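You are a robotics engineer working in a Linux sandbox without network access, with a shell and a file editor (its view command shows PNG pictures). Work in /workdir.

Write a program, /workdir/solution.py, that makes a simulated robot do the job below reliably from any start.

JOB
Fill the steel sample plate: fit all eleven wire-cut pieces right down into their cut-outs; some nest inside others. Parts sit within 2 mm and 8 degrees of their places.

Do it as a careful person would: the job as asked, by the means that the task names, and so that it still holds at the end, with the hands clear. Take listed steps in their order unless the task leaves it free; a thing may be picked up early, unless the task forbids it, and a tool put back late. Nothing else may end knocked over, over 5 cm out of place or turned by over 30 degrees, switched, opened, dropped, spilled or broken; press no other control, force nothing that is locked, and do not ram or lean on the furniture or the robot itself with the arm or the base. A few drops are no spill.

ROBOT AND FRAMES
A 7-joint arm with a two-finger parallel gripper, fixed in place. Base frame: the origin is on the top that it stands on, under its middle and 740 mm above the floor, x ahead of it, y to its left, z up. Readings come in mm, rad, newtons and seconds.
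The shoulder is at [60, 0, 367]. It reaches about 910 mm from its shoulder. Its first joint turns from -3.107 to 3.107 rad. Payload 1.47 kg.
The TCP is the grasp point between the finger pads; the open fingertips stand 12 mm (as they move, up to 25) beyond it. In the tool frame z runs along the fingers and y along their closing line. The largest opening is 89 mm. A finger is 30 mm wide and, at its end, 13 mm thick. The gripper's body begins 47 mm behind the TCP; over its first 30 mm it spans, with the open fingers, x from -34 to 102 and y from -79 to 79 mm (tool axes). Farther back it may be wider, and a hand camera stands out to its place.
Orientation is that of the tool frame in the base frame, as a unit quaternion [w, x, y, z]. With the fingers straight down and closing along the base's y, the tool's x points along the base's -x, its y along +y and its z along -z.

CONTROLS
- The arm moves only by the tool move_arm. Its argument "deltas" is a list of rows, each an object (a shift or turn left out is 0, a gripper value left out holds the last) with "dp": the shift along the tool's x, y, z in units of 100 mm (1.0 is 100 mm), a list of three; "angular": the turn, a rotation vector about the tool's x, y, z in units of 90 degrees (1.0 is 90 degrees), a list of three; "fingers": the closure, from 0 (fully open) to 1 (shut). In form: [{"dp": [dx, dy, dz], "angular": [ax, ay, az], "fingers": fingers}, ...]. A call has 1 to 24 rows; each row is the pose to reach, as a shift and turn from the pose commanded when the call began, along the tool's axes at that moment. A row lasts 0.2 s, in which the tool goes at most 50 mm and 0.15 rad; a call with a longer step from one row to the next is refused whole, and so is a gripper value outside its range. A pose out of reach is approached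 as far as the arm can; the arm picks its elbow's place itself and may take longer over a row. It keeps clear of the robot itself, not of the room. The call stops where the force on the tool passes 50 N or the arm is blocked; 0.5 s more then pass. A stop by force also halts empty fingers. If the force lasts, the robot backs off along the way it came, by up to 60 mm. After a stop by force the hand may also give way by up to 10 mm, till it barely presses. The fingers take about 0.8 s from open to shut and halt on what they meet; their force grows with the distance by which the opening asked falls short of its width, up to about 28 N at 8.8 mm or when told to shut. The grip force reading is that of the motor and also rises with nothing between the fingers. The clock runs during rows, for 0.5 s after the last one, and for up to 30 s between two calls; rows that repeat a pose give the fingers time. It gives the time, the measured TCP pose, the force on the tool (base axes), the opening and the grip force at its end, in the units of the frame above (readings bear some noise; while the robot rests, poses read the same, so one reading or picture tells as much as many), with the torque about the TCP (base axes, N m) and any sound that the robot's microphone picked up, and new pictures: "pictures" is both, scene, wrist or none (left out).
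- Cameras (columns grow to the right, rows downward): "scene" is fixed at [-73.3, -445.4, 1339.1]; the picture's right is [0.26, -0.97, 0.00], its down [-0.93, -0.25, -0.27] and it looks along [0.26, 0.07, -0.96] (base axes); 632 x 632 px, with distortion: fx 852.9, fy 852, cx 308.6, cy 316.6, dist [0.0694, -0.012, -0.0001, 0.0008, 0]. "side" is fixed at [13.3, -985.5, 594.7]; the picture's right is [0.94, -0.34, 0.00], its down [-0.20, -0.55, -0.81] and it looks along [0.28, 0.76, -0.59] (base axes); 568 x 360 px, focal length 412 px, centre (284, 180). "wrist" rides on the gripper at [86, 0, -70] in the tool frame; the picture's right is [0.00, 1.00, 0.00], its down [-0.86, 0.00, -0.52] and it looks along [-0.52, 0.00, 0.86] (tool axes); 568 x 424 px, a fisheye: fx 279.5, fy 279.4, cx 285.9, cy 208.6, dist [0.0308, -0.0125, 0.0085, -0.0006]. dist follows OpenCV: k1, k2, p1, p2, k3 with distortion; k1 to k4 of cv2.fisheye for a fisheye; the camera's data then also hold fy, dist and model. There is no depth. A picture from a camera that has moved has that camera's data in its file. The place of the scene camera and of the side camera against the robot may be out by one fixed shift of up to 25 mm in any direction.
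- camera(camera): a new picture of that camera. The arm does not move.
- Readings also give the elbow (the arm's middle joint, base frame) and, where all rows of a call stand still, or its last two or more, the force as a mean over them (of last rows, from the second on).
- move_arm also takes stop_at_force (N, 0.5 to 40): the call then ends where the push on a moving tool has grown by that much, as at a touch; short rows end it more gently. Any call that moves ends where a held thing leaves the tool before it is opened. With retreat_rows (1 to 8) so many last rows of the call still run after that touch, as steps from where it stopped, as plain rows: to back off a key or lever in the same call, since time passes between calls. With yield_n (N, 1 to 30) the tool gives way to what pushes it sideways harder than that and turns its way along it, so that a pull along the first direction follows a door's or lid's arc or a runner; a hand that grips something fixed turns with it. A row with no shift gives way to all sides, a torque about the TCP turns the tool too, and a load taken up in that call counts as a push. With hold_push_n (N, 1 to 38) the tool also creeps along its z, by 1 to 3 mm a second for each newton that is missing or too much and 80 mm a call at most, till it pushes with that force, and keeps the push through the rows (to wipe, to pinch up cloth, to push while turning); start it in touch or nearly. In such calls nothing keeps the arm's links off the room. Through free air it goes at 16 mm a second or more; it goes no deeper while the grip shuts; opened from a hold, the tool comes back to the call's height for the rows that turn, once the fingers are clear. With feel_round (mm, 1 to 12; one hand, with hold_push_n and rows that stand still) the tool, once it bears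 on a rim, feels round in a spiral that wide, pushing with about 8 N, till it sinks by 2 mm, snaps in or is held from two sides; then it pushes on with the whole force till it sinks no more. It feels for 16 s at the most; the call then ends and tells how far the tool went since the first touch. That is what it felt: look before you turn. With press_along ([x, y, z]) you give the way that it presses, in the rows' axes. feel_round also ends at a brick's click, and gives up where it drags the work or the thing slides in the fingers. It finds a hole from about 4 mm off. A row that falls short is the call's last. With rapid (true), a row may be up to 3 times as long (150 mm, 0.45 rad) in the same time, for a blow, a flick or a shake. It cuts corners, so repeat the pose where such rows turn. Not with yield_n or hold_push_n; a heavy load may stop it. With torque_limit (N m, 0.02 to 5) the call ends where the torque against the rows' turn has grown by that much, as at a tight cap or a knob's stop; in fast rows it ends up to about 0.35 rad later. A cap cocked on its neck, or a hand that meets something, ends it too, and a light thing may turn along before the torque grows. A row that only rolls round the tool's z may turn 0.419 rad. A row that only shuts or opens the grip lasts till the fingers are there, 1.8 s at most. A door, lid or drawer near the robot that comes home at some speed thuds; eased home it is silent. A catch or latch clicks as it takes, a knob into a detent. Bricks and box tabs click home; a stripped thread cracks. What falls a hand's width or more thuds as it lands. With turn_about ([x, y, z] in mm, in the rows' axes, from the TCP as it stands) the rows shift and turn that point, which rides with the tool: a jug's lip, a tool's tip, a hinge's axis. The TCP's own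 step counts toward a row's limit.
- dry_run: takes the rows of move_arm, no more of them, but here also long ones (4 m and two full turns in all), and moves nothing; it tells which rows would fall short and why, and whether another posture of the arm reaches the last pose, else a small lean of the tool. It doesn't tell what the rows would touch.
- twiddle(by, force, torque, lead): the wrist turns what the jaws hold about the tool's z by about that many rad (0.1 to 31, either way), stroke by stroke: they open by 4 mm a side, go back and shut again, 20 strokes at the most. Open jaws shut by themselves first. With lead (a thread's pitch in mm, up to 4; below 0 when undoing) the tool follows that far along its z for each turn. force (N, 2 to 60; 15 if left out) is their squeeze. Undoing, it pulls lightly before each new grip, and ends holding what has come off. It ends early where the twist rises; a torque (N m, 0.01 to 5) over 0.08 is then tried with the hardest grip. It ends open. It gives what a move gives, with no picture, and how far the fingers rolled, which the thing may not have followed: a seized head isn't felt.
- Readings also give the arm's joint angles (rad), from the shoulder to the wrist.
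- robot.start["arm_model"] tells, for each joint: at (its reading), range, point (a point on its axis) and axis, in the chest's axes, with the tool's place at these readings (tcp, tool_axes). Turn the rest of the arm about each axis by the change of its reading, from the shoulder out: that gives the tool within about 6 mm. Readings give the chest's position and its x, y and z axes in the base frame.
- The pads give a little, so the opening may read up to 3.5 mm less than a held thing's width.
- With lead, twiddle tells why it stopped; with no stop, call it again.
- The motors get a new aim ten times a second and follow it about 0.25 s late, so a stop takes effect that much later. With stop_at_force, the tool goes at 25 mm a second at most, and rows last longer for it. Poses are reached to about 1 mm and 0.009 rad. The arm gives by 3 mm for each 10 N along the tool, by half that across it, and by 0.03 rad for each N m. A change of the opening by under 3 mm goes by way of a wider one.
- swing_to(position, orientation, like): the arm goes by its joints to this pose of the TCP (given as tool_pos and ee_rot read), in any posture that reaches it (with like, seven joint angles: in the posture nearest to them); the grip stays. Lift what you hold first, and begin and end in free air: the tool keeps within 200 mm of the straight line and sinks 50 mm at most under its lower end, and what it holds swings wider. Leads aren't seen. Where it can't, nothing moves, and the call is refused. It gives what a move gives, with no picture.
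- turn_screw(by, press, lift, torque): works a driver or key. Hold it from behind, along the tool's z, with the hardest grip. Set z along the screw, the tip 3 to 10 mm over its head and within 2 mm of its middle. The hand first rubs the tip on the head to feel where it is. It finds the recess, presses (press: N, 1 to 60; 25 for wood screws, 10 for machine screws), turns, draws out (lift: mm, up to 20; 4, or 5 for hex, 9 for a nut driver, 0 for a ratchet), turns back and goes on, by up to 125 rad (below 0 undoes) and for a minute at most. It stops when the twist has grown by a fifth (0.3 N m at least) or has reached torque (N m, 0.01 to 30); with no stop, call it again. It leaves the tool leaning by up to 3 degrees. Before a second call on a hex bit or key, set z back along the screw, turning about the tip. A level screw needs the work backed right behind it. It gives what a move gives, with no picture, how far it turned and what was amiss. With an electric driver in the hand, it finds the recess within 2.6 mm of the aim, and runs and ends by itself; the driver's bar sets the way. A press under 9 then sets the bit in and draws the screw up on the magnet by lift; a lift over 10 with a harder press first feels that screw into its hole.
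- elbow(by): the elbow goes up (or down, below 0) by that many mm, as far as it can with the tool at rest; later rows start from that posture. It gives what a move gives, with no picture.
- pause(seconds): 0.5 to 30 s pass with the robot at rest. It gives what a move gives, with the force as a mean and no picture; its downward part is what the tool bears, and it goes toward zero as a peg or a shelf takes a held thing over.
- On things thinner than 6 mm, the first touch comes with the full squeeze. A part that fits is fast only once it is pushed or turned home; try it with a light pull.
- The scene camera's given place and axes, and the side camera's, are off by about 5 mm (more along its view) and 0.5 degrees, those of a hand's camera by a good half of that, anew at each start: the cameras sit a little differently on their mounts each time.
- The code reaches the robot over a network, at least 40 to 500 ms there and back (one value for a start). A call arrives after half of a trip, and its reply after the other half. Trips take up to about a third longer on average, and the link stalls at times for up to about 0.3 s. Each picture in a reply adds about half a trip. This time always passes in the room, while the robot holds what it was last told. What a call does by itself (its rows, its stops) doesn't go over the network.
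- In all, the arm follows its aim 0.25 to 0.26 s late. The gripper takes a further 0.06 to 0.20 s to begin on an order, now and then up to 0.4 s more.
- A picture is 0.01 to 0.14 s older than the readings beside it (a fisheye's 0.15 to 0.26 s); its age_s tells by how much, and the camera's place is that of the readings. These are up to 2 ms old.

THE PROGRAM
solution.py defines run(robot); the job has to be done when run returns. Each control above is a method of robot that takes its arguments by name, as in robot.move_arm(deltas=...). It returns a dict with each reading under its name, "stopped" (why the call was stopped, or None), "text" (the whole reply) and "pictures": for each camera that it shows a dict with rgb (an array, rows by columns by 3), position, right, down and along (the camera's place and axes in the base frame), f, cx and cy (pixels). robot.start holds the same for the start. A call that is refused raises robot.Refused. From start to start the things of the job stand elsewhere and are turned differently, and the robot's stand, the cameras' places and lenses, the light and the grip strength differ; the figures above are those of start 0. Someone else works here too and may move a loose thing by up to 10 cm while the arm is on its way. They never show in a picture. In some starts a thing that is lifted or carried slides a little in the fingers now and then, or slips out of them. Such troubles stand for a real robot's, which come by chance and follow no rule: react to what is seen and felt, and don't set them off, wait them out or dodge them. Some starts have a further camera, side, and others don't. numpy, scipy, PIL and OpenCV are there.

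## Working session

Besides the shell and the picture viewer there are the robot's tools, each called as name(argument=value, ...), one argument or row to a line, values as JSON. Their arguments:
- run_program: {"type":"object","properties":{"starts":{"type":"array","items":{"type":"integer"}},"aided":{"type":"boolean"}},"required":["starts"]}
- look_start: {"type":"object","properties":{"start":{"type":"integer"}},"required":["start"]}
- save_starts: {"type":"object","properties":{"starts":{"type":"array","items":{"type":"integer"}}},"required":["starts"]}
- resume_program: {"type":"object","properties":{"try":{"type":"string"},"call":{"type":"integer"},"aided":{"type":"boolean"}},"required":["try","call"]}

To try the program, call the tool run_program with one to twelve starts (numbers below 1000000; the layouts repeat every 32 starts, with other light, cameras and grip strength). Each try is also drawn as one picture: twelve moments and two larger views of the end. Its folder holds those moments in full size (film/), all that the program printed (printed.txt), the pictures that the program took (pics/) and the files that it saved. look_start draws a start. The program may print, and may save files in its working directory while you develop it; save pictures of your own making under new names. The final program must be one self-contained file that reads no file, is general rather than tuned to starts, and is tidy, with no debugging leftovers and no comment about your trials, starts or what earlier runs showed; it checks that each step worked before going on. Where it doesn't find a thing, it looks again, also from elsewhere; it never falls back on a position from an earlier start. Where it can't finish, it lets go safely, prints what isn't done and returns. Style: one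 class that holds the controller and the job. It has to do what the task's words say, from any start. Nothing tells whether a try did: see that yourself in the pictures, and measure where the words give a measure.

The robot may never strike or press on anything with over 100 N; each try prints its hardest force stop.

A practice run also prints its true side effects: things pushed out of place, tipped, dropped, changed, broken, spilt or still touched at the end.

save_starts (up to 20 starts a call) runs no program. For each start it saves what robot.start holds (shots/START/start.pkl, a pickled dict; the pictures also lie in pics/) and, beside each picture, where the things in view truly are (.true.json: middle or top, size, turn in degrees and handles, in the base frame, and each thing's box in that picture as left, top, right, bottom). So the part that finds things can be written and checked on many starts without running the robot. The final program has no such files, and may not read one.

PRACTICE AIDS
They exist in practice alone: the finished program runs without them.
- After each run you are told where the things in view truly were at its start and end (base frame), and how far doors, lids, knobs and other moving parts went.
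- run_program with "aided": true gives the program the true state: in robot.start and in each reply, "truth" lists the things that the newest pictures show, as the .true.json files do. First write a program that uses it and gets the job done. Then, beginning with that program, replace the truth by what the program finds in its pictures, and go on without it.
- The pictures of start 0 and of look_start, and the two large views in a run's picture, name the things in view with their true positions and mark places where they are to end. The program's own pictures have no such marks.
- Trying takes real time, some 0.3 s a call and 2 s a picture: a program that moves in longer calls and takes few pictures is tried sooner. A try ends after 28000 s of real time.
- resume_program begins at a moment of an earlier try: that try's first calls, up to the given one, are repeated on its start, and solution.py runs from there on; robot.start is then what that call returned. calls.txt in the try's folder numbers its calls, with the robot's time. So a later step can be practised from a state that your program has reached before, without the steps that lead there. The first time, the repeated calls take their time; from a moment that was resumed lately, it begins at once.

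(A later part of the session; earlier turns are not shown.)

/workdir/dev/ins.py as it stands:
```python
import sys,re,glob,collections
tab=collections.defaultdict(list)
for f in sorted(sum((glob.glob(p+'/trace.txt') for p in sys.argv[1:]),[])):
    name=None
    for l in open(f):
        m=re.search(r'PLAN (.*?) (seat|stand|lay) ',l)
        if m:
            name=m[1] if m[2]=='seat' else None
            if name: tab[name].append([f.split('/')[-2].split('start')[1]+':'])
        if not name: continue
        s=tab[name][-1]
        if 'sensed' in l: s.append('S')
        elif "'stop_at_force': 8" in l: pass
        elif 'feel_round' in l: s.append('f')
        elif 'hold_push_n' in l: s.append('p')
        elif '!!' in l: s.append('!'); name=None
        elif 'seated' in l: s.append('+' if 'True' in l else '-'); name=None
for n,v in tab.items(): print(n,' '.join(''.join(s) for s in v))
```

run_program(
  starts=[97,98,99,100,101,104,105,108,110,113,114,115],
  aided=true,
)

```text
start 97: the program ran to its end; ended at 1135 s after 646 calls; force stops 0; side effects: none; picture: runs/013_start97/film.png
truly, at the start (base frame, mm): gear middle [252.0, 598.0, 11.0], turned 102.0 degrees; lobed cam middle [274.0, -35.0, 20.0], turned 52.0 degrees; square block middle [218.0, 244.0, 21.0], turned -110.0 degrees; star middle [443.0, 411.0, 16.0], turned -144.0 degrees; tee piece middle [190.0, 320.0, 21.0], turned 40.0 degrees; fir tree root middle [173.0, 58.0, 21.0], turned -171.0 degrees; flatted disc middle [381.0, 113.0, 21.0], turned -122.0 degrees; octagon sleeve middle [307.0, 85.0, 26.0], turned -95.0 degrees; hexagon middle [329.0, 532.0, 26.0], turned 161.0 degrees; cross middle [419.0, 470.0, 26.0], turned 128.0 degrees; round pin middle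 [256.0, 522.0, 31.0], turned 85.0 degrees; sample plate middle [335.0, 270.0, 19.0], turned 90.0 degrees; sample kit board middle [280.0, 270.0, 5.0], turned 90.0 degrees
truly, at the end (base frame, mm): gear middle [309.0, 202.0, 29.0], turned 45.0 degrees; lobed cam middle [308.0, 270.0, 29.0], turned 90.0 degrees; square block middle [309.0, 338.0, 29.0], turned -90.0 degrees; star middle [371.0, 194.0, 29.0], turned 162.0 degrees; tee piece middle [371.0, 245.0, 29.0], turned 90.0 degrees; fir tree root middle [371.0, 295.0, 29.0], turned 90.0 degrees; flatted disc middle [370.0, 345.0, 29.0], turned 90.0 degrees; octagon sleeve middle [309.0, 202.0, 34.0], turned -46.0 degrees; hexagon middle [311.0, 270.0, 34.0], turned 150.0 degrees; cross middle [310.0, 338.0, 34.0], turned 90.0 degrees; round pin middle [309.0, 202.0, 39.0], turned 87.0 degrees; sample plate middle [335.0, 270.0, 19.0], turned 90.0 degrees; sample kit board middle [280.0, 270.0, 5.0], turned 90.0 degrees
truly, parts that move: brown mailer left inner wall turns from 90 (shut) to 0 (open) degrees: 0 at the start, 0 to 0 on the way, 0 at the end; brown mailer left lid wing turns from 90 (shut) to 0 (open) degrees: 0 at the start, 0 to 0 on the way, 0 at the end
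[111] lobed cam: the fingers didn't close to its width
[228] fir tree root: it slipped out of the fingers
[334] fir tree root: it slipped out of the fingers
[420] hexagon: it slipped out of the fingers
[490] hexagon: it slipped out of the fingers
[556] round pin: it slipped out of the fingers

start 98: the program ran to its end; ended at 1321 s after 853 calls; force stops 0; side effects: none; picture: runs/013_start98/film.png
truly, at the start (base frame, mm): gear middle [232.0, 363.0, 21.0], turned 24.0 degrees; lobed cam middle [327.0, -249.0, 17.0], turned 38.0 degrees; square block middle [155.0, -240.0, 18.0], turned 10.0 degrees; star middle [222.0, 88.0, 21.0], turned 24.0 degrees; tee piece middle [205.0, 202.0, 21.0], turned -103.0 degrees; fir tree root middle [257.0, -181.0, 21.0], turned -46.0 degrees; flatted disc middle [443.0, -220.0, 16.0], turned -179.0 degrees; octagon sleeve middle [244.0, -84.0, 26.0], turned 58.0 degrees; hexagon middle [340.0, 404.0, 16.0], turned 134.0 degrees; cross middle [313.0, 282.0, 26.0], turned -10.0 degrees; round pin middle [266.0, 217.0, 31.0], turned 102.0 degrees; sample plate middle [335.0, 70.0, 19.0], turned 90.0 degrees; sample kit board middle [280.0, 70.0, 5.0], turned 90.0 degrees
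truly, at the end (base frame, mm): gear middle [309.0, 2.0, 29.0], turned -45.0 degrees; lobed cam middle [308.0, 70.0, 29.0], turned 90.0 degrees; square block middle [309.0, 138.0, 29.0], turned 90.0 degrees; star middle [371.0, -4.0, 29.0], turned 18.0 degrees; tee piece middle [370.0, 45.0, 29.0], turned 90.0 degrees; fir tree root middle [371.0, 95.0, 29.0], turned 90.0 degrees; flatted disc middle [370.0, 145.0, 29.0], turned 90.0 degrees; octagon sleeve middle [309.0, 2.0, 34.0], turned -89.0 degrees; hexagon middle [311.0, 69.0, 34.0], turned 90.0 degrees; cross middle [310.0, 137.0, 34.0], turned 0.0 degrees; round pin middle [309.0, 3.0, 39.0], turned 135.0 degrees; sample plate middle [335.0, 70.0, 19.0], turned 90.0 degrees; sample kit board middle [280.0, 70.0, 5.0], turned 90.0 degrees
truly, parts that move: brown mailer left inner wall turns from 90 (shut) to 0 (open) degrees: 0 at the start, 0 to 0 on the way, 0 at the end; brown mailer left outer wall turns from 90 (shut) to 0 (open) degrees: -0 at the start, -0 to -0 on the way, -0 at the end
[163] star: it slipped out of the fingers
[203] tee piece: it slipped out of the fingers
[325] fir tree root: it slipped out of the fingers
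[401] fir tree root: it slipped out of the fingers
[431] fir tree root: it slipped out of the fingers
[521] fir tree root: it slipped out of the fingers
[546] fir tree root: it slipped out of the fingers
[652] octagon sleeve: it slipped out of the fingers
[672] octagon sleeve: it slipped out of the fingers
[773] cross: it slipped out of the fingers

start 99: the program ran to its end; ended at 736 s after 498 calls; force stops 0; side effects: none; picture: runs/013_start99/film.png
truly, at the start (base frame, mm): gear middle [23.0, 371.0, 19.0], turned -111.0 degrees; lobed cam middle [489.0, 446.0, 17.0], turned 26.0 degrees; square block middle [508.0, 217.0, 21.0], turned -120.0 degrees; star middle [187.0, 443.0, 16.0], turned -43.0 degrees; tee piece middle [263.0, 205.0, 21.0], turned 171.0 degrees; fir tree root middle [591.0, 436.0, 19.0], turned 40.0 degrees; flatted disc middle [617.0, 180.0, 21.0], turned -12.0 degrees; octagon sleeve middle [503.0, 367.0, 26.0], turned -52.0 degrees; hexagon middle [93.0, 310.0, 26.0], turned 155.0 degrees; cross middle [81.0, 261.0, 26.0], turned 86.0 degrees; round pin middle [154.0, 305.0, 31.0], turned -55.0 degrees; sample plate middle [330.0, 335.0, 19.0], turned 180.0 degrees; sample kit board middle [330.0, 280.0, 5.0], turned 180.0 degrees
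truly, at the end (base frame, mm): gear middle [398.0, 309.0, 29.0], turned 180.0 degrees; lobed cam middle [327.0, 313.0, 29.0], turned 60.0 degrees; square block middle [262.0, 309.0, 29.0], turned -90.0 degrees; star middle [406.0, 372.0, 29.0], turned -36.0 degrees; tee piece middle [355.0, 370.0, 29.0], turned 180.0 degrees; fir tree root middle [305.0, 371.0, 29.0], turned -180.0 degrees; flatted disc middle [255.0, 370.0, 29.0], turned -180.0 degrees; octagon sleeve middle [398.0, 309.0, 34.0], turned -136.0 degrees; hexagon middle [330.0, 311.0, 34.0], turned 120.0 degrees; cross middle [262.0, 309.0, 34.0], turned 90.0 degrees; round pin middle [398.0, 310.0, 39.0], turned -91.0 degrees; sample plate middle [330.0, 335.0, 19.0], turned 180.0 degrees; sample kit board middle [330.0, 280.0, 5.0], turned 180.0 degrees
truly, parts that move: brown mailer left inner wall turns from 90 (shut) to 0 (open) degrees: 0 at the start, 0 to 0 on the way, 0 at the end; brown mailer left wall top turns from 90 (shut) to 0 (open) degrees: 0 at the start, 0 to 0 on the way, 0 at the end; brown mailer left outer wall turns from 90 (shut) to 0 (open) degrees: -0 at the start, -0 to -0 on the way, -0 at the end
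[93] gear: it slipped out of the fingers
[156] lobed cam: it slipped out of the fingers
[382] octagon sleeve: it slipped out of the fingers

start 100: the program ran to its end; ended at 1956 s after 1133 calls; force stops 0; side effects: sample star on the floor; picture: runs/013_start100/film.png
truly, at the start (base frame, mm): gear middle [316.0, 400.0, 11.0], turned -23.0 degrees; lobed cam middle [109.0, -199.0, 16.0], turned 152.0 degrees; square block middle [362.0, -266.0, 11.0], turned 58.0 degrees; star middle [441.0, 195.0, 16.0], turned -131.0 degrees; tee piece middle [208.0, 124.0, 21.0], turned 112.0 degrees; fir tree root middle [218.0, -121.0, 21.0], turned -20.0 degrees; flatted disc middle [359.0, -196.0, 21.0], turned 63.0 degrees; octagon sleeve middle [457.0, -95.0, 14.0], turned 121.0 degrees; hexagon middle [211.0, 232.0, 26.0], turned -50.0 degrees; cross middle [300.0, 280.0, 26.0], turned 36.0 degrees; round pin middle [214.0, 369.0, 31.0], turned -56.0 degrees; sample plate middle [335.0, 70.0, 19.0], turned 90.0 degrees; sample kit board middle [280.0, 70.0, 5.0], turned 90.0 degrees
truly, at the end (base frame, mm): gear middle [309.0, 2.0, 29.0], turned -90.0 degrees; lobed cam middle [313.0, 67.0, 29.0], turned -150.0 degrees; square block middle [309.0, 138.0, 29.0], turned 89.0 degrees; star middle [895.0, 87.0, -725.0], turned 87.0 degrees; tee piece middle [370.0, 45.0, 29.0], turned 90.0 degrees; fir tree root middle [371.0, 95.0, 29.0], turned 90.0 degrees; flatted disc middle [370.0, 145.0, 29.0], turned 90.0 degrees; octagon sleeve middle [309.0, 2.0, 34.0], turned 90.0 degrees; hexagon middle [311.0, 70.0, 34.0], turned -90.0 degrees; cross middle [309.0, 138.0, 34.0], turned -1.0 degrees; round pin middle [309.0, 2.0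, 39.0], turned -135.0 degrees; sample plate middle [335.0, 70.0, 19.0], turned 90.0 degrees; sample kit board middle [280.0, 70.0, 5.0], turned 90.0 degrees
truly, parts that move: brown mailer left inner wall turns from 90 (shut) to 0 (open) degrees: 0 at the start, 0 to 0 on the way, 0 at the end; brown mailer left wall top turns from 90 (shut) to 0 (open) degrees: 0 at the start, 0 to 0 on the way, 0 at the end; brown mailer left front ear turns from 90 (shut) to 0 (open) degrees: -0 at the start, -0 to -0 on the way, -0 at the end; brown mailer left lid wing turns from 90 (shut) to 0 (open) degrees: 0 at the start, 0 to 0 on the way, 0 at the end; brown mailer left back ear turns from 90 (shut) to 0 (open) degrees: 0 at the start, 0 to 0 on the way, 0 at the end; brown mailer left outer wall turns from 90 (shut) to 0 (open) degrees: -0 at the start, -0 to -0 on the way, -0 at the end
[78] gear: it slipped out of the fingers
[211] star: it slipped out of the fingers
[348] star: it wasn't found
[360] tee piece: it slipped out of the fingers
[457] tee piece: it slipped out of the fingers
[482] tee piece: it slipped out of the fingers
[828] star: it doesn't show where it was
[959] star: it wasn't found
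[1112] star: it wasn't found
[1133] not done: star

start 101: the program ran to its end; ended at 906 s after 549 calls; force stops 0; side effects: none; picture: runs/013_start101/film.png
truly, at the start (base frame, mm): gear middle [303.0, -20.0, 18.0], turned 45.0 degrees; lobed cam middle [386.0, -506.0, 21.0], turned -157.0 degrees; square block middle [100.0, -578.0, 11.0], turned -152.0 degrees; star middle [440.0, -229.0, 17.0], turned 98.0 degrees; tee piece middle [207.0, -264.0, 21.0], turned 116.0 degrees; fir tree root middle [194.0, -660.0, 11.0], turned 140.0 degrees; flatted disc middle [329.0, -648.0, 11.0], turned -170.0 degrees; octagon sleeve middle [324.0, -471.0, 26.0], turned 174.0 degrees; hexagon middle [254.0, -89.0, 26.0], turned 144.0 degrees; cross middle [238.0, -417.0, 26.0], turned -24.0 degrees; round pin middle [235.0, -129.0, 31.0], turned -106.0 degrees; sample kit board middle [280.0, -330.0, 5.0], turned 90.0 degrees; sample plate middle [335.0, -330.0, 19.0], turned 90.0 degrees
truly, at the end (base frame, mm): gear middle [309.0, -398.0, 29.0], turned 0.0 degrees; lobed cam middle [313.0, -333.0, 29.0], turned -150.0 degrees; square block middle [309.0, -262.0, 29.0], turned -90.0 degrees; star middle [370.0, -405.0, 29.0], turned 90.0 degrees; tee piece middle [371.0, -355.0, 29.0], turned 90.0 degrees; fir tree root middle [371.0, -305.0, 29.0], turned 90.0 degrees; flatted disc middle [370.0, -255.0, 29.0], turned 90.0 degrees; octagon sleeve middle [310.0, -399.0, 34.0], turned -180.0 degrees; hexagon middle [311.0, -331.0, 34.0], turned 89.0 degrees; cross middle [309.0, -262.0, 34.0], turned 1.0 degrees; round pin middle [310.0, -399.0, 39.0], turned -135.0 degrees; sample plate middle [335.0, -330.0, 19.0], turned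 90.0 degrees; sample kit board middle [280.0, -330.0, 5.0], turned 90.0 degrees
truly, parts that move: brown mailer left inner wall turns from 90 (shut) to 0 (open) degrees: 0 at the start, 0 to 0 on the way, 0 at the end; brown mailer left wall top turns from 90 (shut) to 0 (open) degrees: 0 at the start, 0 to 0 on the way, 0 at the end
[128] square block: it slipped out of the fingers
[321] octagon sleeve: it slipped out of the fingers
[493] round pin: it slipped out of the fingers

start 104: the program ran to its end; ended at 603 s after 430 calls; force stops 0; side effects: none; picture: runs/013_start104/film.png
truly, at the start (base frame, mm): gear middle [246.0, 489.0, 17.0], turned -94.0 degrees; lobed cam middle [330.0, 2.0, 21.0], turned -45.0 degrees; square block middle [433.0, -139.0, 18.0], turned 83.0 degrees; star middle [454.0, 227.0, 11.0], turned -120.0 degrees; tee piece middle [222.0, 205.0, 21.0], turned -148.0 degrees; fir tree root middle [340.0, -145.0, 14.0], turned -69.0 degrees; flatted disc middle [231.0, -144.0, 11.0], turned 10.0 degrees; octagon sleeve middle [326.0, -65.0, 26.0], turned -175.0 degrees; hexagon middle [394.0, 448.0, 26.0], turned -122.0 degrees; cross middle [252.0, 346.0, 26.0], turned 62.0 degrees; round pin middle [462.0, 316.0, 21.0], turned -30.0 degrees; sample plate middle [335.0, 170.0, 19.0], turned 90.0 degrees; sample kit board middle [280.0, 170.0, 5.0], turned 90.0 degrees
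truly, at the end (base frame, mm): gear middle [309.0, 102.0, 29.0], turned -135.0 degrees; lobed cam middle [313.0, 173.0, 29.0], turned -29.0 degrees; square block middle [309.0, 238.0, 29.0], turned -180.0 degrees; star middle [372.0, 94.0, 29.0], turned -126.0 degrees; tee piece middle [371.0, 145.0, 29.0], turned 90.0 degrees; fir tree root middle [371.0, 195.0, 29.0], turned 90.0 degrees; flatted disc middle [370.0, 245.0, 29.0], turned 90.0 degrees; octagon sleeve middle [309.0, 102.0, 34.0], turned -135.0 degrees; hexagon middle [311.0, 170.0, 34.0], turned -149.0 degrees; cross middle [310.0, 238.0, 34.0], turned 90.0 degrees; round pin middle [309.0, 102.0, 39.0], turned -46.0 degrees; sample plate middle [335.0, 170.0, 19.0], turned 90.0 degrees; sample kit board middle [280.0, 170.0, 5.0], turned 90.0 degrees
truly, parts that move: brown mailer left inner wall turns from 90 (shut) to 0 (open) degrees: 0 at the start, 0 to 0 on the way, 0 at the end
[114] lobed cam: it slipped out of the fingers
[134] lobed cam: it slipped out of the fingers
[332] hexagon: it slipped out of the fingers

start 105: the program ran to its end; ended at 1043 s after 565 calls; force stops 0; side effects: none; picture: runs/013_start105/film.png
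truly, at the start (base frame, mm): gear middle [92.0, 328.0, 21.0], turned 130.0 degrees; lobed cam middle [507.0, -73.0, 21.0], turned -55.0 degrees; square block middle [385.0, -122.0, 21.0], turned 104.0 degrees; star middle [274.0, 44.0, 21.0], turned -175.0 degrees; tee piece middle [220.0, 95.0, 21.0], turned 117.0 degrees; fir tree root middle [456.0, -176.0, 11.0], turned -58.0 degrees; flatted disc middle [570.0, 58.0, 16.0], turned -141.0 degrees; octagon sleeve middle [401.0, 15.0, 26.0], turned 9.0 degrees; hexagon middle [261.0, 373.0, 16.0], turned -20.0 degrees; cross middle [155.0, 180.0, 26.0], turned -120.0 degrees; round pin middle [223.0, 230.0, 31.0], turned -150.0 degrees; sample plate middle [329.0, 145.0, 19.0], turned 135.0 degrees; sample kit board middle [290.0, 106.0, 5.0], turned 135.0 degrees
truly, at the end (base frame, mm): gear middle [359.0, 79.0, 29.0], turned 45.0 degrees; lobed cam middle [311.0, 132.0, 29.0], turned 15.0 degrees; square block middle [263.0, 175.0, 29.0], turned 135.0 degrees; star middle [408.0, 117.0, 29.0], turned -153.0 degrees; tee piece middle [372.0, 153.0, 29.0], turned 135.0 degrees; fir tree root middle [337.0, 188.0, 29.0], turned 135.0 degrees; flatted disc middle [301.0, 223.0, 29.0], turned 135.0 degrees; octagon sleeve middle [359.0, 79.0, 34.0], turned 0.0 degrees; hexagon middle [312.0, 128.0, 34.0], turned -45.0 degrees; cross middle [263.0, 175.0, 34.0], turned -135.0 degrees; round pin middle [359.0, 79.0, 39.0], turned 134.0 degrees; sample plate middle [329.0, 145.0, 19.0], turned 135.0 degrees; sample kit board middle [290.0, 106.0, 5.0], turned 135.0 degrees
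truly, parts that move: brown mailer left inner wall turns from 90 (shut) to 0 (open) degrees: 0 at the start, 0 to 0 on the way, 0 at the end
[122] square block: it slipped out of the fingers
[150] square block: it slipped out of the fingers
[215] tee piece: it slipped out of the fingers
[236] tee piece: it slipped out of the fingers
[284] tee piece: it slipped out of the fingers

start 108: the program ran to its end; ended at 1818 s after 1037 calls; force stops 0; side effects: none; picture: runs/013_start108/film.png
truly, at the start (base frame, mm): gear middle [224.0, 383.0, 18.0], turned 19.0 degrees; lobed cam middle [132.0, -245.0, 17.0], turned -100.0 degrees; square block middle [244.0, -247.0, 17.0], turned 152.0 degrees; star middle [268.0, 270.0, 21.0], turned -3.0 degrees; tee piece middle [226.0, 110.0, 21.0], turned -55.0 degrees; fir tree root middle [279.0, -101.0, 21.0], turned -83.0 degrees; flatted disc middle [379.0, -191.0, 21.0], turned 161.0 degrees; octagon sleeve middle [427.0, 146.0, 26.0], turned -84.0 degrees; hexagon middle [316.0, 234.0, 26.0], turned 54.0 degrees; cross middle [341.0, 282.0, 26.0], turned -175.0 degrees; round pin middle [278.0, 233.0, 31.0], turned 84.0 degrees; sample plate middle [335.0, 70.0, 19.0], turned 90.0 degrees; sample kit board middle [280.0, 70.0, 5.0], turned 90.0 degrees
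truly, at the end (base frame, mm): gear middle [309.0, 2.0, 29.0], turned -45.0 degrees; lobed cam middle [313.0, 73.0, 29.0], turned -30.0 degrees; square block middle [309.0, 138.0, 29.0], turned -90.0 degrees; star middle [372.0, -4.0, 29.0], turned -55.0 degrees; tee piece middle [370.0, 45.0, 29.0], turned 90.0 degrees; fir tree root middle [371.0, 95.0, 29.0], turned 90.0 degrees; flatted disc middle [370.0, 145.0, 29.0], turned 90.0 degrees; octagon sleeve middle [309.0, 3.0, 34.0], turned -90.0 degrees; hexagon middle [311.0, 70.0, 34.0], turned 90.0 degrees; cross middle [309.0, 139.0, 34.0], turned -180.0 degrees; round pin middle [309.0, 2.0, 39.0], turned -1.0 degrees; sample plate middle [335.0, 70.0, 19.0], turned 90.0 degrees; sample kit board middle [280.0, 70.0, 5.0], turned 90.0 degrees
truly, parts that move: brown mailer left inner wall turns from 90 (shut) to 0 (open) degrees: 0 at the start, 0 to 0 on the way, 0 at the end
[156] square block: it slipped out of the fingers
[180] square block: it slipped out of the fingers
[282] tee piece: it slipped out of the fingers
[305] tee piece: it slipped out of the fingers
[329] tee piece: it slipped out of the fingers
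[515] flatted disc: it slipped out of the fingers
[627] hexagon: it slipped out of the fingers
[666] hexagon: it slipped out of the fingers
[789] round pin: it slipped out of the fingers
[876] round pin: it didn't go into its cut-out
[903] round pin: it doesn't show where it was

start 110: the program ran to its end; ended at 590 s after 392 calls; force stops 0; side effects: none; picture: runs/013_start110/film.png
truly, at the start (base frame, mm): gear middle [298.0, 173.0, 21.0], turned 121.0 degrees; lobed cam middle [639.0, -205.0, 21.0], turned -46.0 degrees; square block middle [563.0, 68.0, 17.0], turned -47.0 degrees; star middle [225.0, 94.0, 21.0], turned -168.0 degrees; tee piece middle [325.0, 8.0, 21.0], turned 169.0 degrees; fir tree root middle [473.0, -306.0, 16.0], turned -58.0 degrees; flatted disc middle [723.0, -209.0, 11.0], turned -28.0 degrees; octagon sleeve middle [608.0, -276.0, 26.0], turned -84.0 degrees; hexagon middle [324.0, 271.0, 26.0], turned 128.0 degrees; cross middle [576.0, -131.0, 26.0], turned -159.0 degrees; round pin middle [489.0, 138.0, 21.0], turned 102.0 degrees; sample plate middle [470.0, 4.0, 19.0], turned 135.0 degrees; blue parts case middle [141.0, 368.0, 9.0], turned -143.0 degrees; sample kit board middle [431.0, -35.0, 5.0], turned 135.0 degrees
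truly, at the end (base frame, mm): gear middle [500.0, -62.0, 29.0], turned 90.0 degrees; lobed cam middle [452.0, -10.0, 29.0], turned 15.0 degrees; square block middle [404.0, 33.0, 29.0], turned -45.0 degrees; star middle [548.0, -24.0, 29.0], turned 135.0 degrees; tee piece middle [513.0, 11.0, 29.0], turned 135.0 degrees; fir tree root middle [479.0, 47.0, 29.0], turned 135.0 degrees; flatted disc middle [442.0, 82.0, 29.0], turned 135.0 degrees; octagon sleeve middle [500.0, -62.0, 34.0], turned -45.0 degrees; hexagon middle [453.0, -13.0, 34.0], turned 75.0 degrees; cross middle [405.0, 33.0, 34.0], turned -135.0 degrees; round pin middle [500.0, -62.0, 39.0], turned 46.0 degrees; sample plate middle [471.0, 4.0, 19.0], turned 135.0 degrees; sample kit board middle [431.0, -35.0, 5.0], turned 135.0 degrees
truly, parts that move: brown mailer left inner wall turns from 90 (shut) to 0 (open) degrees: 0 at the start, 0 to 0 on the way, 0 at the end
[157] star: it slipped out of the fingers

start 113: the program ran to its end; ended at 1159 s after 714 calls; force stops 0; side effects: none; picture: runs/013_start113/film.png
truly, at the start (base frame, mm): gear middle [225.0, 163.0, 21.0], turned -160.0 degrees; lobed cam middle [450.0, -237.0, 16.0], turned -123.0 degrees; square block middle [97.0, -298.0, 11.0], turned -25.0 degrees; star middle [425.0, 8.0, 21.0], turned -89.0 degrees; tee piece middle [232.0, -83.0, 21.0], turned 166.0 degrees; fir tree root middle [153.0, -357.0, 21.0], turned -95.0 degrees; flatted disc middle [409.0, -424.0, 21.0], turned -5.0 degrees; octagon sleeve middle [224.0, -175.0, 26.0], turned 75.0 degrees; hexagon middle [384.0, 69.0, 26.0], turned 50.0 degrees; cross middle [305.0, 191.0, 16.0], turned 43.0 degrees;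 round pin middle [325.0, 149.0, 31.0], turned -46.0 degrees; blue parts case middle [360.0, 360.0, 9.0], turned 172.0 degrees; sample plate middle [335.0, -130.0, 19.0], turned 90.0 degrees; red parts case middle [220.0, 355.0, 9.0], turned -173.0 degrees; sample kit board middle [280.0, -130.0, 5.0], turned 90.0 degrees; brown mailer left inner wall middle [319.0, 476.0, 2.0], turned to 0.0 degrees (shut 90.0, open 0.0)
truly, at the end (base frame, mm): gear middle [309.0, -198.0, 29.0], turned 90.0 degrees; lobed cam middle [313.0, -134.0, 29.0], turned -150.0 degrees; square block middle [309.0, -62.0, 29.0], turned 90.0 degrees; star middle [372.0, -206.0, 29.0], turned -126.0 degrees; tee piece middle [371.0, -155.0, 29.0], turned 90.0 degrees; fir tree root middle [371.0, -105.0, 29.0], turned 90.0 degrees; flatted disc middle [370.0, -55.0, 29.0], turned 90.0 degrees; octagon sleeve middle [309.0, -198.0, 34.0], turned -89.0 degrees; hexagon middle [311.0, -131.0, 34.0], turned 30.0 degrees; cross middle [309.0, -63.0, 34.0], turned 0.0 degrees; round pin middle [308.0, -198.0, 39.0], turned -134.0 degrees; sample plate middle [335.0, -130.0, 19.0], turned 90.0 degrees; sample kit board middle [280.0, -130.0, 5.0], turned 90.0 degrees
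truly, parts that move: brown mailer left inner wall turns from 90 (shut) to 0 (open) degrees: 0 at the start, 0 to 0 on the way, 0 at the end; brown mailer left wall top turns from 90 (shut) to 0 (open) degrees: 0 at the start, 0 to 0 on the way, 0 at the end; brown mailer left back ear turns from 90 (shut) to 0 (open) degrees: 0 at the start, 0 to 0 on the way, 0 at the end
[84] gear: it slipped out of the fingers
[241] fir tree root: it slipped out of the fingers
[302] octagon sleeve: it slipped out of the fingers
[322] octagon sleeve: it slipped out of the fingers
[348] octagon sleeve: it found no way there; nothing moved
[406] octagon sleeve: it found no way there; nothing moved
[476] octagon sleeve: it slipped out of the fingers
[519] octagon sleeve: it slipped out of the fingers

start 114: the program ran to its end; ended at 1495 s after 816 calls; force stops 0; side effects: none; picture: runs/013_start114/film.png
truly, at the start (base frame, mm): gear middle [261.0, 603.0, 11.0], turned -21.0 degrees; lobed cam middle [375.0, 95.0, 21.0], turned -65.0 degrees; square block middle [434.0, -31.0, 18.0], turned -139.0 degrees; star middle [443.0, 351.0, 17.0], turned -168.0 degrees; tee piece middle [225.0, 352.0, 21.0], turned -31.0 degrees; fir tree root middle [204.0, 98.0, 21.0], turned 170.0 degrees; flatted disc middle [272.0, 130.0, 21.0], turned 137.0 degrees; octagon sleeve middle [270.0, -54.0, 16.0], turned 137.0 degrees; hexagon middle [227.0, 467.0, 26.0], turned 30.0 degrees; cross middle [273.0, 449.0, 26.0], turned 6.0 degrees; round pin middle [455.0, 470.0, 21.0], turned 137.0 degrees; sample plate middle [335.0, 270.0, 19.0], turned 90.0 degrees; sample kit board middle [280.0, 270.0, 5.0], turned 90.0 degrees
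truly, at the end (base frame, mm): gear middle [309.0, 203.0, 29.0], turned -45.0 degrees; lobed cam middle [314.0, 273.0, 29.0], turned -30.0 degrees; square block middle [310.0, 338.0, 29.0], turned -90.0 degrees; star middle [371.0, 194.0, 29.0], turned 162.0 degrees; tee piece middle [371.0, 245.0, 29.0], turned 90.0 degrees; fir tree root middle [372.0, 295.0, 29.0], turned 90.0 degrees; flatted disc middle [370.0, 345.0, 29.0], turned 90.0 degrees; octagon sleeve middle [309.0, 203.0, 34.0], turned 179.0 degrees; hexagon middle [312.0, 270.0, 34.0], turned 30.0 degrees; cross middle [310.0, 338.0, 34.0], turned 0.0 degrees; round pin middle [309.0, 202.0, 39.0], turned 133.0 degrees; sample plate middle [335.0, 270.0, 19.0], turned 90.0 degrees; sample kit board middle [280.0, 270.0, 5.0], turned 90.0 degrees
truly, parts that move: brown mailer left inner wall turns from 90 (shut) to 0 (open) degrees: 0 at the start, 0 to 0 on the way, 0 at the end; brown mailer left wall top turns from 90 (shut) to 0 (open) degrees: 0 at the start, 0 to 0 on the way, 0 at the end
[76] gear: it slipped out of the fingers
[199] star: it slipped out of the fingers
[271] fir tree root: it slipped out of the fingers
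[407] fir tree root: it slipped out of the fingers
[454] flatted disc: it slipped out of the fingers
[480] flatted disc: it found no way there; nothing moved
[506] flatted disc: it found no way there; nothing moved
[695] hexagon: it slipped out of the fingers
[720] hexagon: it slipped out of the fingers

start 115: the program ran to its end; ended at 572 s after 346 calls; force stops 0; side effects: none; picture: runs/013_start115/film.png
truly, at the start (base frame, mm): gear middle [-2.0, 303.0, 11.0], turned -53.0 degrees; lobed cam middle [661.0, 325.0, 11.0], turned -47.0 degrees; square block middle [593.0, 102.0, 11.0], turned 174.0 degrees; star middle [366.0, 210.0, 21.0], turned 63.0 degrees; tee piece middle [280.0, 190.0, 21.0], turned 130.0 degrees; fir tree root middle [659.0, 218.0, 11.0], turned -44.0 degrees; flatted disc middle [564.0, 241.0, 21.0], turned -76.0 degrees; octagon sleeve middle [541.0, 172.0, 26.0], turned -11.0 degrees; hexagon middle [90.0, 339.0, 26.0], turned -136.0 degrees; cross middle [198.0, 234.0, 26.0], turned -32.0 degrees; round pin middle [111.0, 422.0, 31.0], turned -80.0 degrees; blue parts case middle [-160.0, 360.0, 9.0], turned -98.0 degrees
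truly, at the end (base frame, mm): gear middle [398.0, 309.0, 29.0], turned -135.0 degrees; lobed cam middle [333.0, 313.0, 29.0], turned -60.0 degrees; square block middle [262.0, 309.0, 29.0], turned -90.0 degrees; star middle [404.0, 371.0, 29.0], turned 108.0 degrees; tee piece middle [355.0, 370.0, 29.0], turned -180.0 degrees; fir tree root middle [305.0, 371.0, 29.0], turned 180.0 degrees; flatted disc middle [255.0, 370.0, 29.0], turned 180.0 degrees; octagon sleeve middle [398.0, 310.0, 34.0], turned 0.0 degrees; hexagon middle [330.0, 311.0, 34.0], turned 180.0 degrees; cross middle [263.0, 309.0, 34.0], turned 0.0 degrees; round pin middle [398.0, 310.0, 39.0], turned -90.0 degrees; sample plate middle [330.0, 335.0, 19.0], turned 180.0 degrees; sample kit board middle [330.0, 280.0, 5.0], turned 180.0 degrees
truly, parts that move: brown mailer left inner wall turns from 90 (shut) to 0 (open) degrees: 0 at the start, 0 to 0 on the way, 0 at the end; brown mailer left wall top turns from 90 (shut) to 0 (open) degrees: 0 at the start, 0 to 0 on the way, 0 at the end
[79] gear: it slipped out of the fingers
```

```bash
cd /workdir; python3 dev/ins.py 'runs/013_*' | grep -E "pin|gear|star|cam"; grep -h "twisted" runs/013_*/trace.txt; grep FLIP runs/013_*/trace.txt; grep -c DROP runs/013_*/trace.txt | tr '\n' ' '; grep -hoE "truth \[[^]]*\] yaw [-0-9.]+ tilt [0-9]+" runs/013*/trace.txt | awk '{print $NF}' | sort -n | uniq -c | tail -4; echo; awk '$1>=180 && $1<=350' runs/013_start100/trace.txt | cut -c1-200 | head -30;  awk '$1>=780 && $1<=835' runs/013_start100/trace.txt | cut -c1-200 | head -30
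```

```text
gear 100:! 100:S+ 101:S+ 104:S+ 105:S+ 108:Sp+ 110:S+ 113:! 113:Sp+ 114:! 114:Sp+ 115:! 115:S+ 97:Sp+ 98:S+ 99:! 99:S+
lobed cam 100:S+ 101:S+ 104:! 104:! 104:S+ 105:S+ 108:Sp+ 110:Sp+ 113:S+ 114:Spf+ 115:S+ 97:! 97:Sp+ 98:Sp+ 99:! 99:Sp+
star 100:! 101:Sp+ 104:S+ 105:S+ 108:S+ 110:S+ 113:Spf+ 114:! 114:Sp+ 115:S+ 97:S+ 98:S+ 99:S+
round pin 100:Sppp+ 101:! 101:S+ 104:Spp+ 105:S+ 108:! 108:SpppppppppfSpppppppppfSpppppppppfSpf! 108:Spppp+ 110:Spppp+ 113:Spppp+ 114:S+ 115:S+ 97:! 97:Sp+ 98:Spppppp+ 99:S+
725 1206   twisted to z -0.26554383364289436 turn 20.78564628483553
405 574   twisted to z 0.17441222070401352 turn 13.627526087580879
823 1426   twisted to z 33.69789271886674 turn -54.797115277330875
841 1470   twisted to z 32.76587973103506 turn -54.95478396252676
861 1516   twisted to z 32.1798186029158 turn -55.19189764792336
1012 1782   twisted to z -0.13456848196889837 turn 27.365756312437732
367 560   twisted to z 0.03378662328242399 turn -27.417387542996202
689 1123   twisted to z -0.08154193285554356 turn 27.684705711121584
621 1097   twisted to z -0.0662808608022658 turn -6.754114668534803
828 1290   twisted to z -0.08344764950081185 turn 41.23956675681059
runs/013_start100/trace.txt:372 628 FLIP tee piece
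runs/013_start108/trace.txt:641 1142 FLIP hexagon
runs/013_start97/trace.txt:436 780 FLIP hexagon
runs/013_start98/trace.txt:215 322 FLIP tee piece
runs/013_start100/trace.txt:5 runs/013_start101/trace.txt:3 runs/013_start104/trace.txt:2 runs/013_start105/trace.txt:4 runs/013_start108/trace.txt:7 runs/013_start110/trace.txt:1 runs/013_start113/trace.txt:5 runs/013_start114/trace.txt:7 runs/013_start115/trace.txt:1 runs/013_start97/trace.txt:5 runs/013_start98/trace.txt:7 runs/013_start99/trace.txt:3       3 35
      3 54
     77 90
     18 180

181 292     move_arm {'stop_at_force': 8} 11 z 63.1 F [0.2, 0.5, -1.3] w 46.0 stopped in row 6: the force on the tool changed by as much as was asked; the commanded pose now lies on the row's line, as
182 294     move_arm {'hold_push_n': 10} 8 z 54.3 F [-2.9, 1.7, 7.4] w 46.0 None
183 295   let go [309.42 138.57  29.37] yaw 90 tilt 0.1 F [0.1, 0.8, -1.0]
187 299   plate shift [ 0.11 -0.03] q0.78
187 299   seated square block True q0.82 s67 [-0.    0.07  0.23] truth [309.0, 138.0, 29.0] yaw 90.0 tilt 0
202 316   note star [441.36 196.9   17.2 ] yaw 8 tilt 26.8 truth [441.0, 195.0, 16.0] yaw -131.0 tilt 28
202 316 PLAN star seat w32.4 play 8 pick tilt 27 roll 0.3 -> tilt 0 roll -0.3 goal [371.7   -4.68  29.  ] yaw 18 tilt 0.0
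208 330     move_arm {'stop_at_force': 6} 14 z 39.3 F [0.2, 0.0, 0.5] w 40.4 None
209 331 DROP star 4 11
211 336 !! star: it slipped out of the fingers
212 337 seek star
212 337 look_for star [441.13 193.7   81.52] 140
225 350 recognise ['star'] astray {'star'}
225 350 survey 80
230 372   plate shift [-0.19  0.28] q0.81
266 415 recognise ['star'] astray {'star'}
266 415 look_for star [335.46  10.58  23.  ] 50
277 430   seated star False q0.39 s-1 [0.15 0.12 1.27] truth [895.0, 87.0, -725.0] yaw 87.0 tilt 90
277 430 recognise ['star'] astray {'star'}
277 430 look_for star [335.47 130.58  23.  ] 50
288 472   seated star False q0.25 s-33 [-0.01 -0.01 -1.94] truth [895.0, 87.0, -725.0] yaw 87.0 tilt 90
288 472 recognise ['star'] astray {'star'}
288 472 survey 200
291 506   plate shift [-0.21  0.17] q0.81
333 560 recognise ['star'] astray {'star'}
333 560 look_for star [378.87 560.45  20.  ] 50
348 583 recognise ['star'] astray {'star'}
348 583 !! star: it wasn't found
348 583 PLAN tee piece stand w30.0 play 8 pick tilt 12 roll 0.3 -> tilt 12 roll 0.0 goal [ 330.65 -109.53   21.  ] yaw 68 tilt 0.0
806 1320 recognise ['star'] astray {'star'}
806 1320 look_for star [335.61  10.57  23.  ] 50
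817 1335   seated star False q0.38 s-3 [0.17 0.1  1.66] truth [895.0, 87.0, -725.0] yaw 87.0 tilt 90
817 1335 recognise ['star'] astray {'star'}
817 1335   note star [371.3   -3.18  20.02] yaw -54 tilt 13.0 truth [895.0, 87.0, -725.0] yaw 87.0 tilt 90
828 1378 !! star: it doesn't show where it was
829 1381 seek star
829 1381 look_for star [371.3   -3.18  20.02] 140
```

```bash
cd /workdir && awk '$1>=300 && $1<=540' runs/013_start113/trace.txt | grep -v move_arm | cut -c1-180; echo; awk '$1>=445 && $1<=545' runs/013_start114/trace.txt | grep -v move_arm | cut -c1-180
```

```text
300 495 DROP octagon sleeve 0 10
302 500 !! octagon sleeve: it slipped out of the fingers
303 501 seek octagon sleeve
303 501 look_for octagon sleeve [ 225.42 -174.54   80.3 ] 140
312 512   note octagon sleeve [ 222.96 -174.42   26.  ] yaw 31 tilt 0.0 truth [224.0, -175.0, 26.0] yaw 75.0 tilt 0
312 512 recognise ['octagon sleeve'] astray set()
312 512 PLAN octagon sleeve seat w26.8 play 8 pick tilt 0 roll -0.6 -> tilt 0 roll -0.7 goal [ 308.75 -198.24   34.  ] yaw 45 tilt 0.0
320 525   picked w 26.9 F 27.6 [ 222.61 -174.29   26.  ] yaw 31 tilt 0.0
320 525 DROP octagon sleeve 1 10
322 531 !! octagon sleeve: it slipped out of the fingers
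323 532 seek octagon sleeve
323 532 look_for octagon sleeve [ 308.63 -198.59   81.4 ] 140
334 545   seated octagon sleeve False q0.32 s-16 [ 0.1  -0.07 -2.14] truth [243.0, -186.0, 24.0] yaw 89.0 tilt 90
334 545   note octagon sleeve [ 242.35 -185.31   23.64] yaw -1 tilt 89.4 truth [243.0, -186.0, 24.0] yaw 89.0 tilt 90
334 545 recognise ['octagon sleeve'] astray set()
345 563   note octagon sleeve [ 242.64 -185.15   23.96] yaw -1 tilt 89.9 truth [243.0, -186.0, 24.0] yaw 89.0 tilt 90
345 563 PLAN octagon sleeve stand w26.8 play 8 pick tilt 35 roll 2.3 -> tilt 55 roll 2.3 goal [ 329.27 -349.92   27.16] yaw -4 tilt 0.0
348 570 !! octagon sleeve: it found no way there; nothing moved
349 572 survey 80
352 575   plate shift [ 0.18 -0.38] q0.84
394 629   note round pin [324.11 149.53  31.  ] yaw -85 tilt 0.0 truth [325.0, 149.0, 31.0] yaw -46.0 tilt 0
394 629   note hexagon [383.27  69.35  26.  ] yaw 47 tilt 0.0 truth [384.0, 69.0, 26.0] yaw 50.0 tilt 0
394 629   note cross [304.02 191.66  16.  ] yaw 42 tilt 0.0 truth [305.0, 191.0, 16.0] yaw 43.0 tilt 0
394 629   note octagon sleeve [ 242.8  -185.69   23.91] yaw -1 tilt 88.4 truth [243.0, -186.0, 24.0] yaw 89.0 tilt 90
394 629 recognise 4 astray set()
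403 653   note octagon sleeve [ 242.6  -185.21   24.07] yaw 179 tilt 89.4 truth [243.0, -186.0, 24.0] yaw 89.0 tilt 90
403 653 PLAN octagon sleeve stand w26.8 play 8 pick tilt 34 roll 2.3 -> tilt 55 roll 2.3 goal [ 329.53 -349.76   26.  ] yaw 176 tilt 0.0
406 660 !! octagon sleeve: it found no way there; nothing moved
407 662 seek octagon sleeve
407 662 look_for octagon sleeve [ 242.6  -185.21   24.07] 140
418 675   note octagon sleeve [ 242.27 -184.9    23.69] yaw -1 tilt 89.4 truth [243.0, -186.0, 24.0] yaw 89.0 tilt 90
418 675 recognise ['octagon sleeve'] astray set()
429 692   note octagon sleeve [ 242.64 -185.19   23.89] yaw -1 tilt 89.8 truth [243.0, -186.0, 24.0] yaw 89.0 tilt 90
429 692 PLAN octagon sleeve lay w26.8 play 8 pick tilt 0 roll -0.8 -> tilt 0 roll -1.6 goal [ 189.38 -270.02   23.47] yaw 26 tilt 89.8
437 715   picked w 26.6 F 27.7 [ 242.81 -185.3    23.89] yaw -1 tilt 89.8
440 722   let go [ 190.1  -269.53   23.79] yaw -154 tilt 90.1 F [-0.7, -0.6, -1.6]
442 726 seek octagon sleeve
442 726 look_for octagon sleeve [ 190.1  -269.53   23.79] 140
453 740   note octagon sleeve [ 189.72 -269.79   23.66] yaw 26 tilt 90.2 truth [190.0, -270.0, 24.0] yaw 116.0 tilt 90
453 740 recognise ['octagon sleeve'] astray set()
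464 758   note octagon sleeve [ 189.82 -269.96   23.77] yaw -154 tilt 90.2 truth [190.0, -270.0, 24.0] yaw 116.0 tilt 90
464 758 PLAN octagon sleeve stand w26.8 play 8 pick tilt 35 roll 1.5 -> tilt 55 roll 1.6 goal [ 269.6  -389.87   26.  ] yaw 27 tilt 0.0
474 778   picked w 27.2 F 28.2 [ 190.   -269.95   23.77] yaw -154 tilt 90.2
474 778 DROP octagon sleeve 5 18
476 784 !! octagon sleeve: it slipped out of the fingers
477 785 seek octagon sleeve
477 785 look_for octagon sleeve [ 268.87 -389.94   78.88] 140
492 804   note octagon sleeve [ 213.21 -337.14   24.1 ] yaw 29 tilt 89.6 truth [214.0, -337.0, 24.0] yaw 119.0 tilt 90
492 804 recognise ['octagon sleeve'] astray set()
507 824   note octagon sleeve [ 213.45 -336.92   23.63] yaw -151 tilt 90.2 truth [214.0, -337.0, 24.0] yaw 119.0 tilt 90
507 824 PLAN octagon sleeve stand w26.8 play 8 pick tilt 35 roll 1.5 -> tilt 55 roll 1.6 goal [ 269.6  -389.87   26.  ] yaw 27 tilt 0.0
517 845   picked w 27.1 F 28.0 [ 213.51 -336.87   23.63] yaw -151 tilt 90.2
517 845 DROP octagon sleeve 2 18
519 851 !! octagon sleeve: it slipped out of the fingers
520 853 survey 80
525 860   plate shift [ 0.13 -0.33] q0.86

452 861 DROP flatted disc 3 10
454 866 !! flatted disc: it slipped out of the fingers
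455 867 seek flatted disc
455 867 look_for flatted disc [272.47 129.73  73.39] 140
466 884   note flatted disc [258.06 112.49  24.22] yaw 54 tilt 88.7 truth [258.0, 113.0, 21.0] yaw 136.0 tilt 90
466 884 recognise ['flatted disc'] astray set()
477 901   note flatted disc [257.79 112.61  24.12] yaw 51 tilt 89.3 truth [258.0, 113.0, 21.0] yaw 136.0 tilt 90
477 901 PLAN flatted disc stand w27.9 play 8 pick tilt 26 roll 2.8 -> tilt 55 roll 1.6 goal [170.36 529.29  23.26] yaw -103 tilt 10.0
480 909 !! flatted disc: it found no way there; nothing moved
481 911 seek flatted disc
481 911 look_for flatted disc [257.79 112.61  24.12] 140
492 926   note flatted disc [257.79 112.46  24.06] yaw 49 tilt 89.6 truth [258.0, 113.0, 21.0] yaw 136.0 tilt 90
492 926 recognise ['flatted disc'] astray set()
503 944   note flatted disc [257.82 112.68  24.25] yaw 49 tilt 89.5 truth [258.0, 113.0, 21.0] yaw 136.0 tilt 90
503 944 PLAN flatted disc stand w27.9 play 8 pick tilt 27 roll 2.8 -> tilt 55 roll 1.6 goal [170.36 529.29  25.56] yaw -103 tilt 10.0
506 952 !! flatted disc: it found no way there; nothing moved
507 954 survey 80
512 960   plate shift [0.1  0.27] q0.82
```

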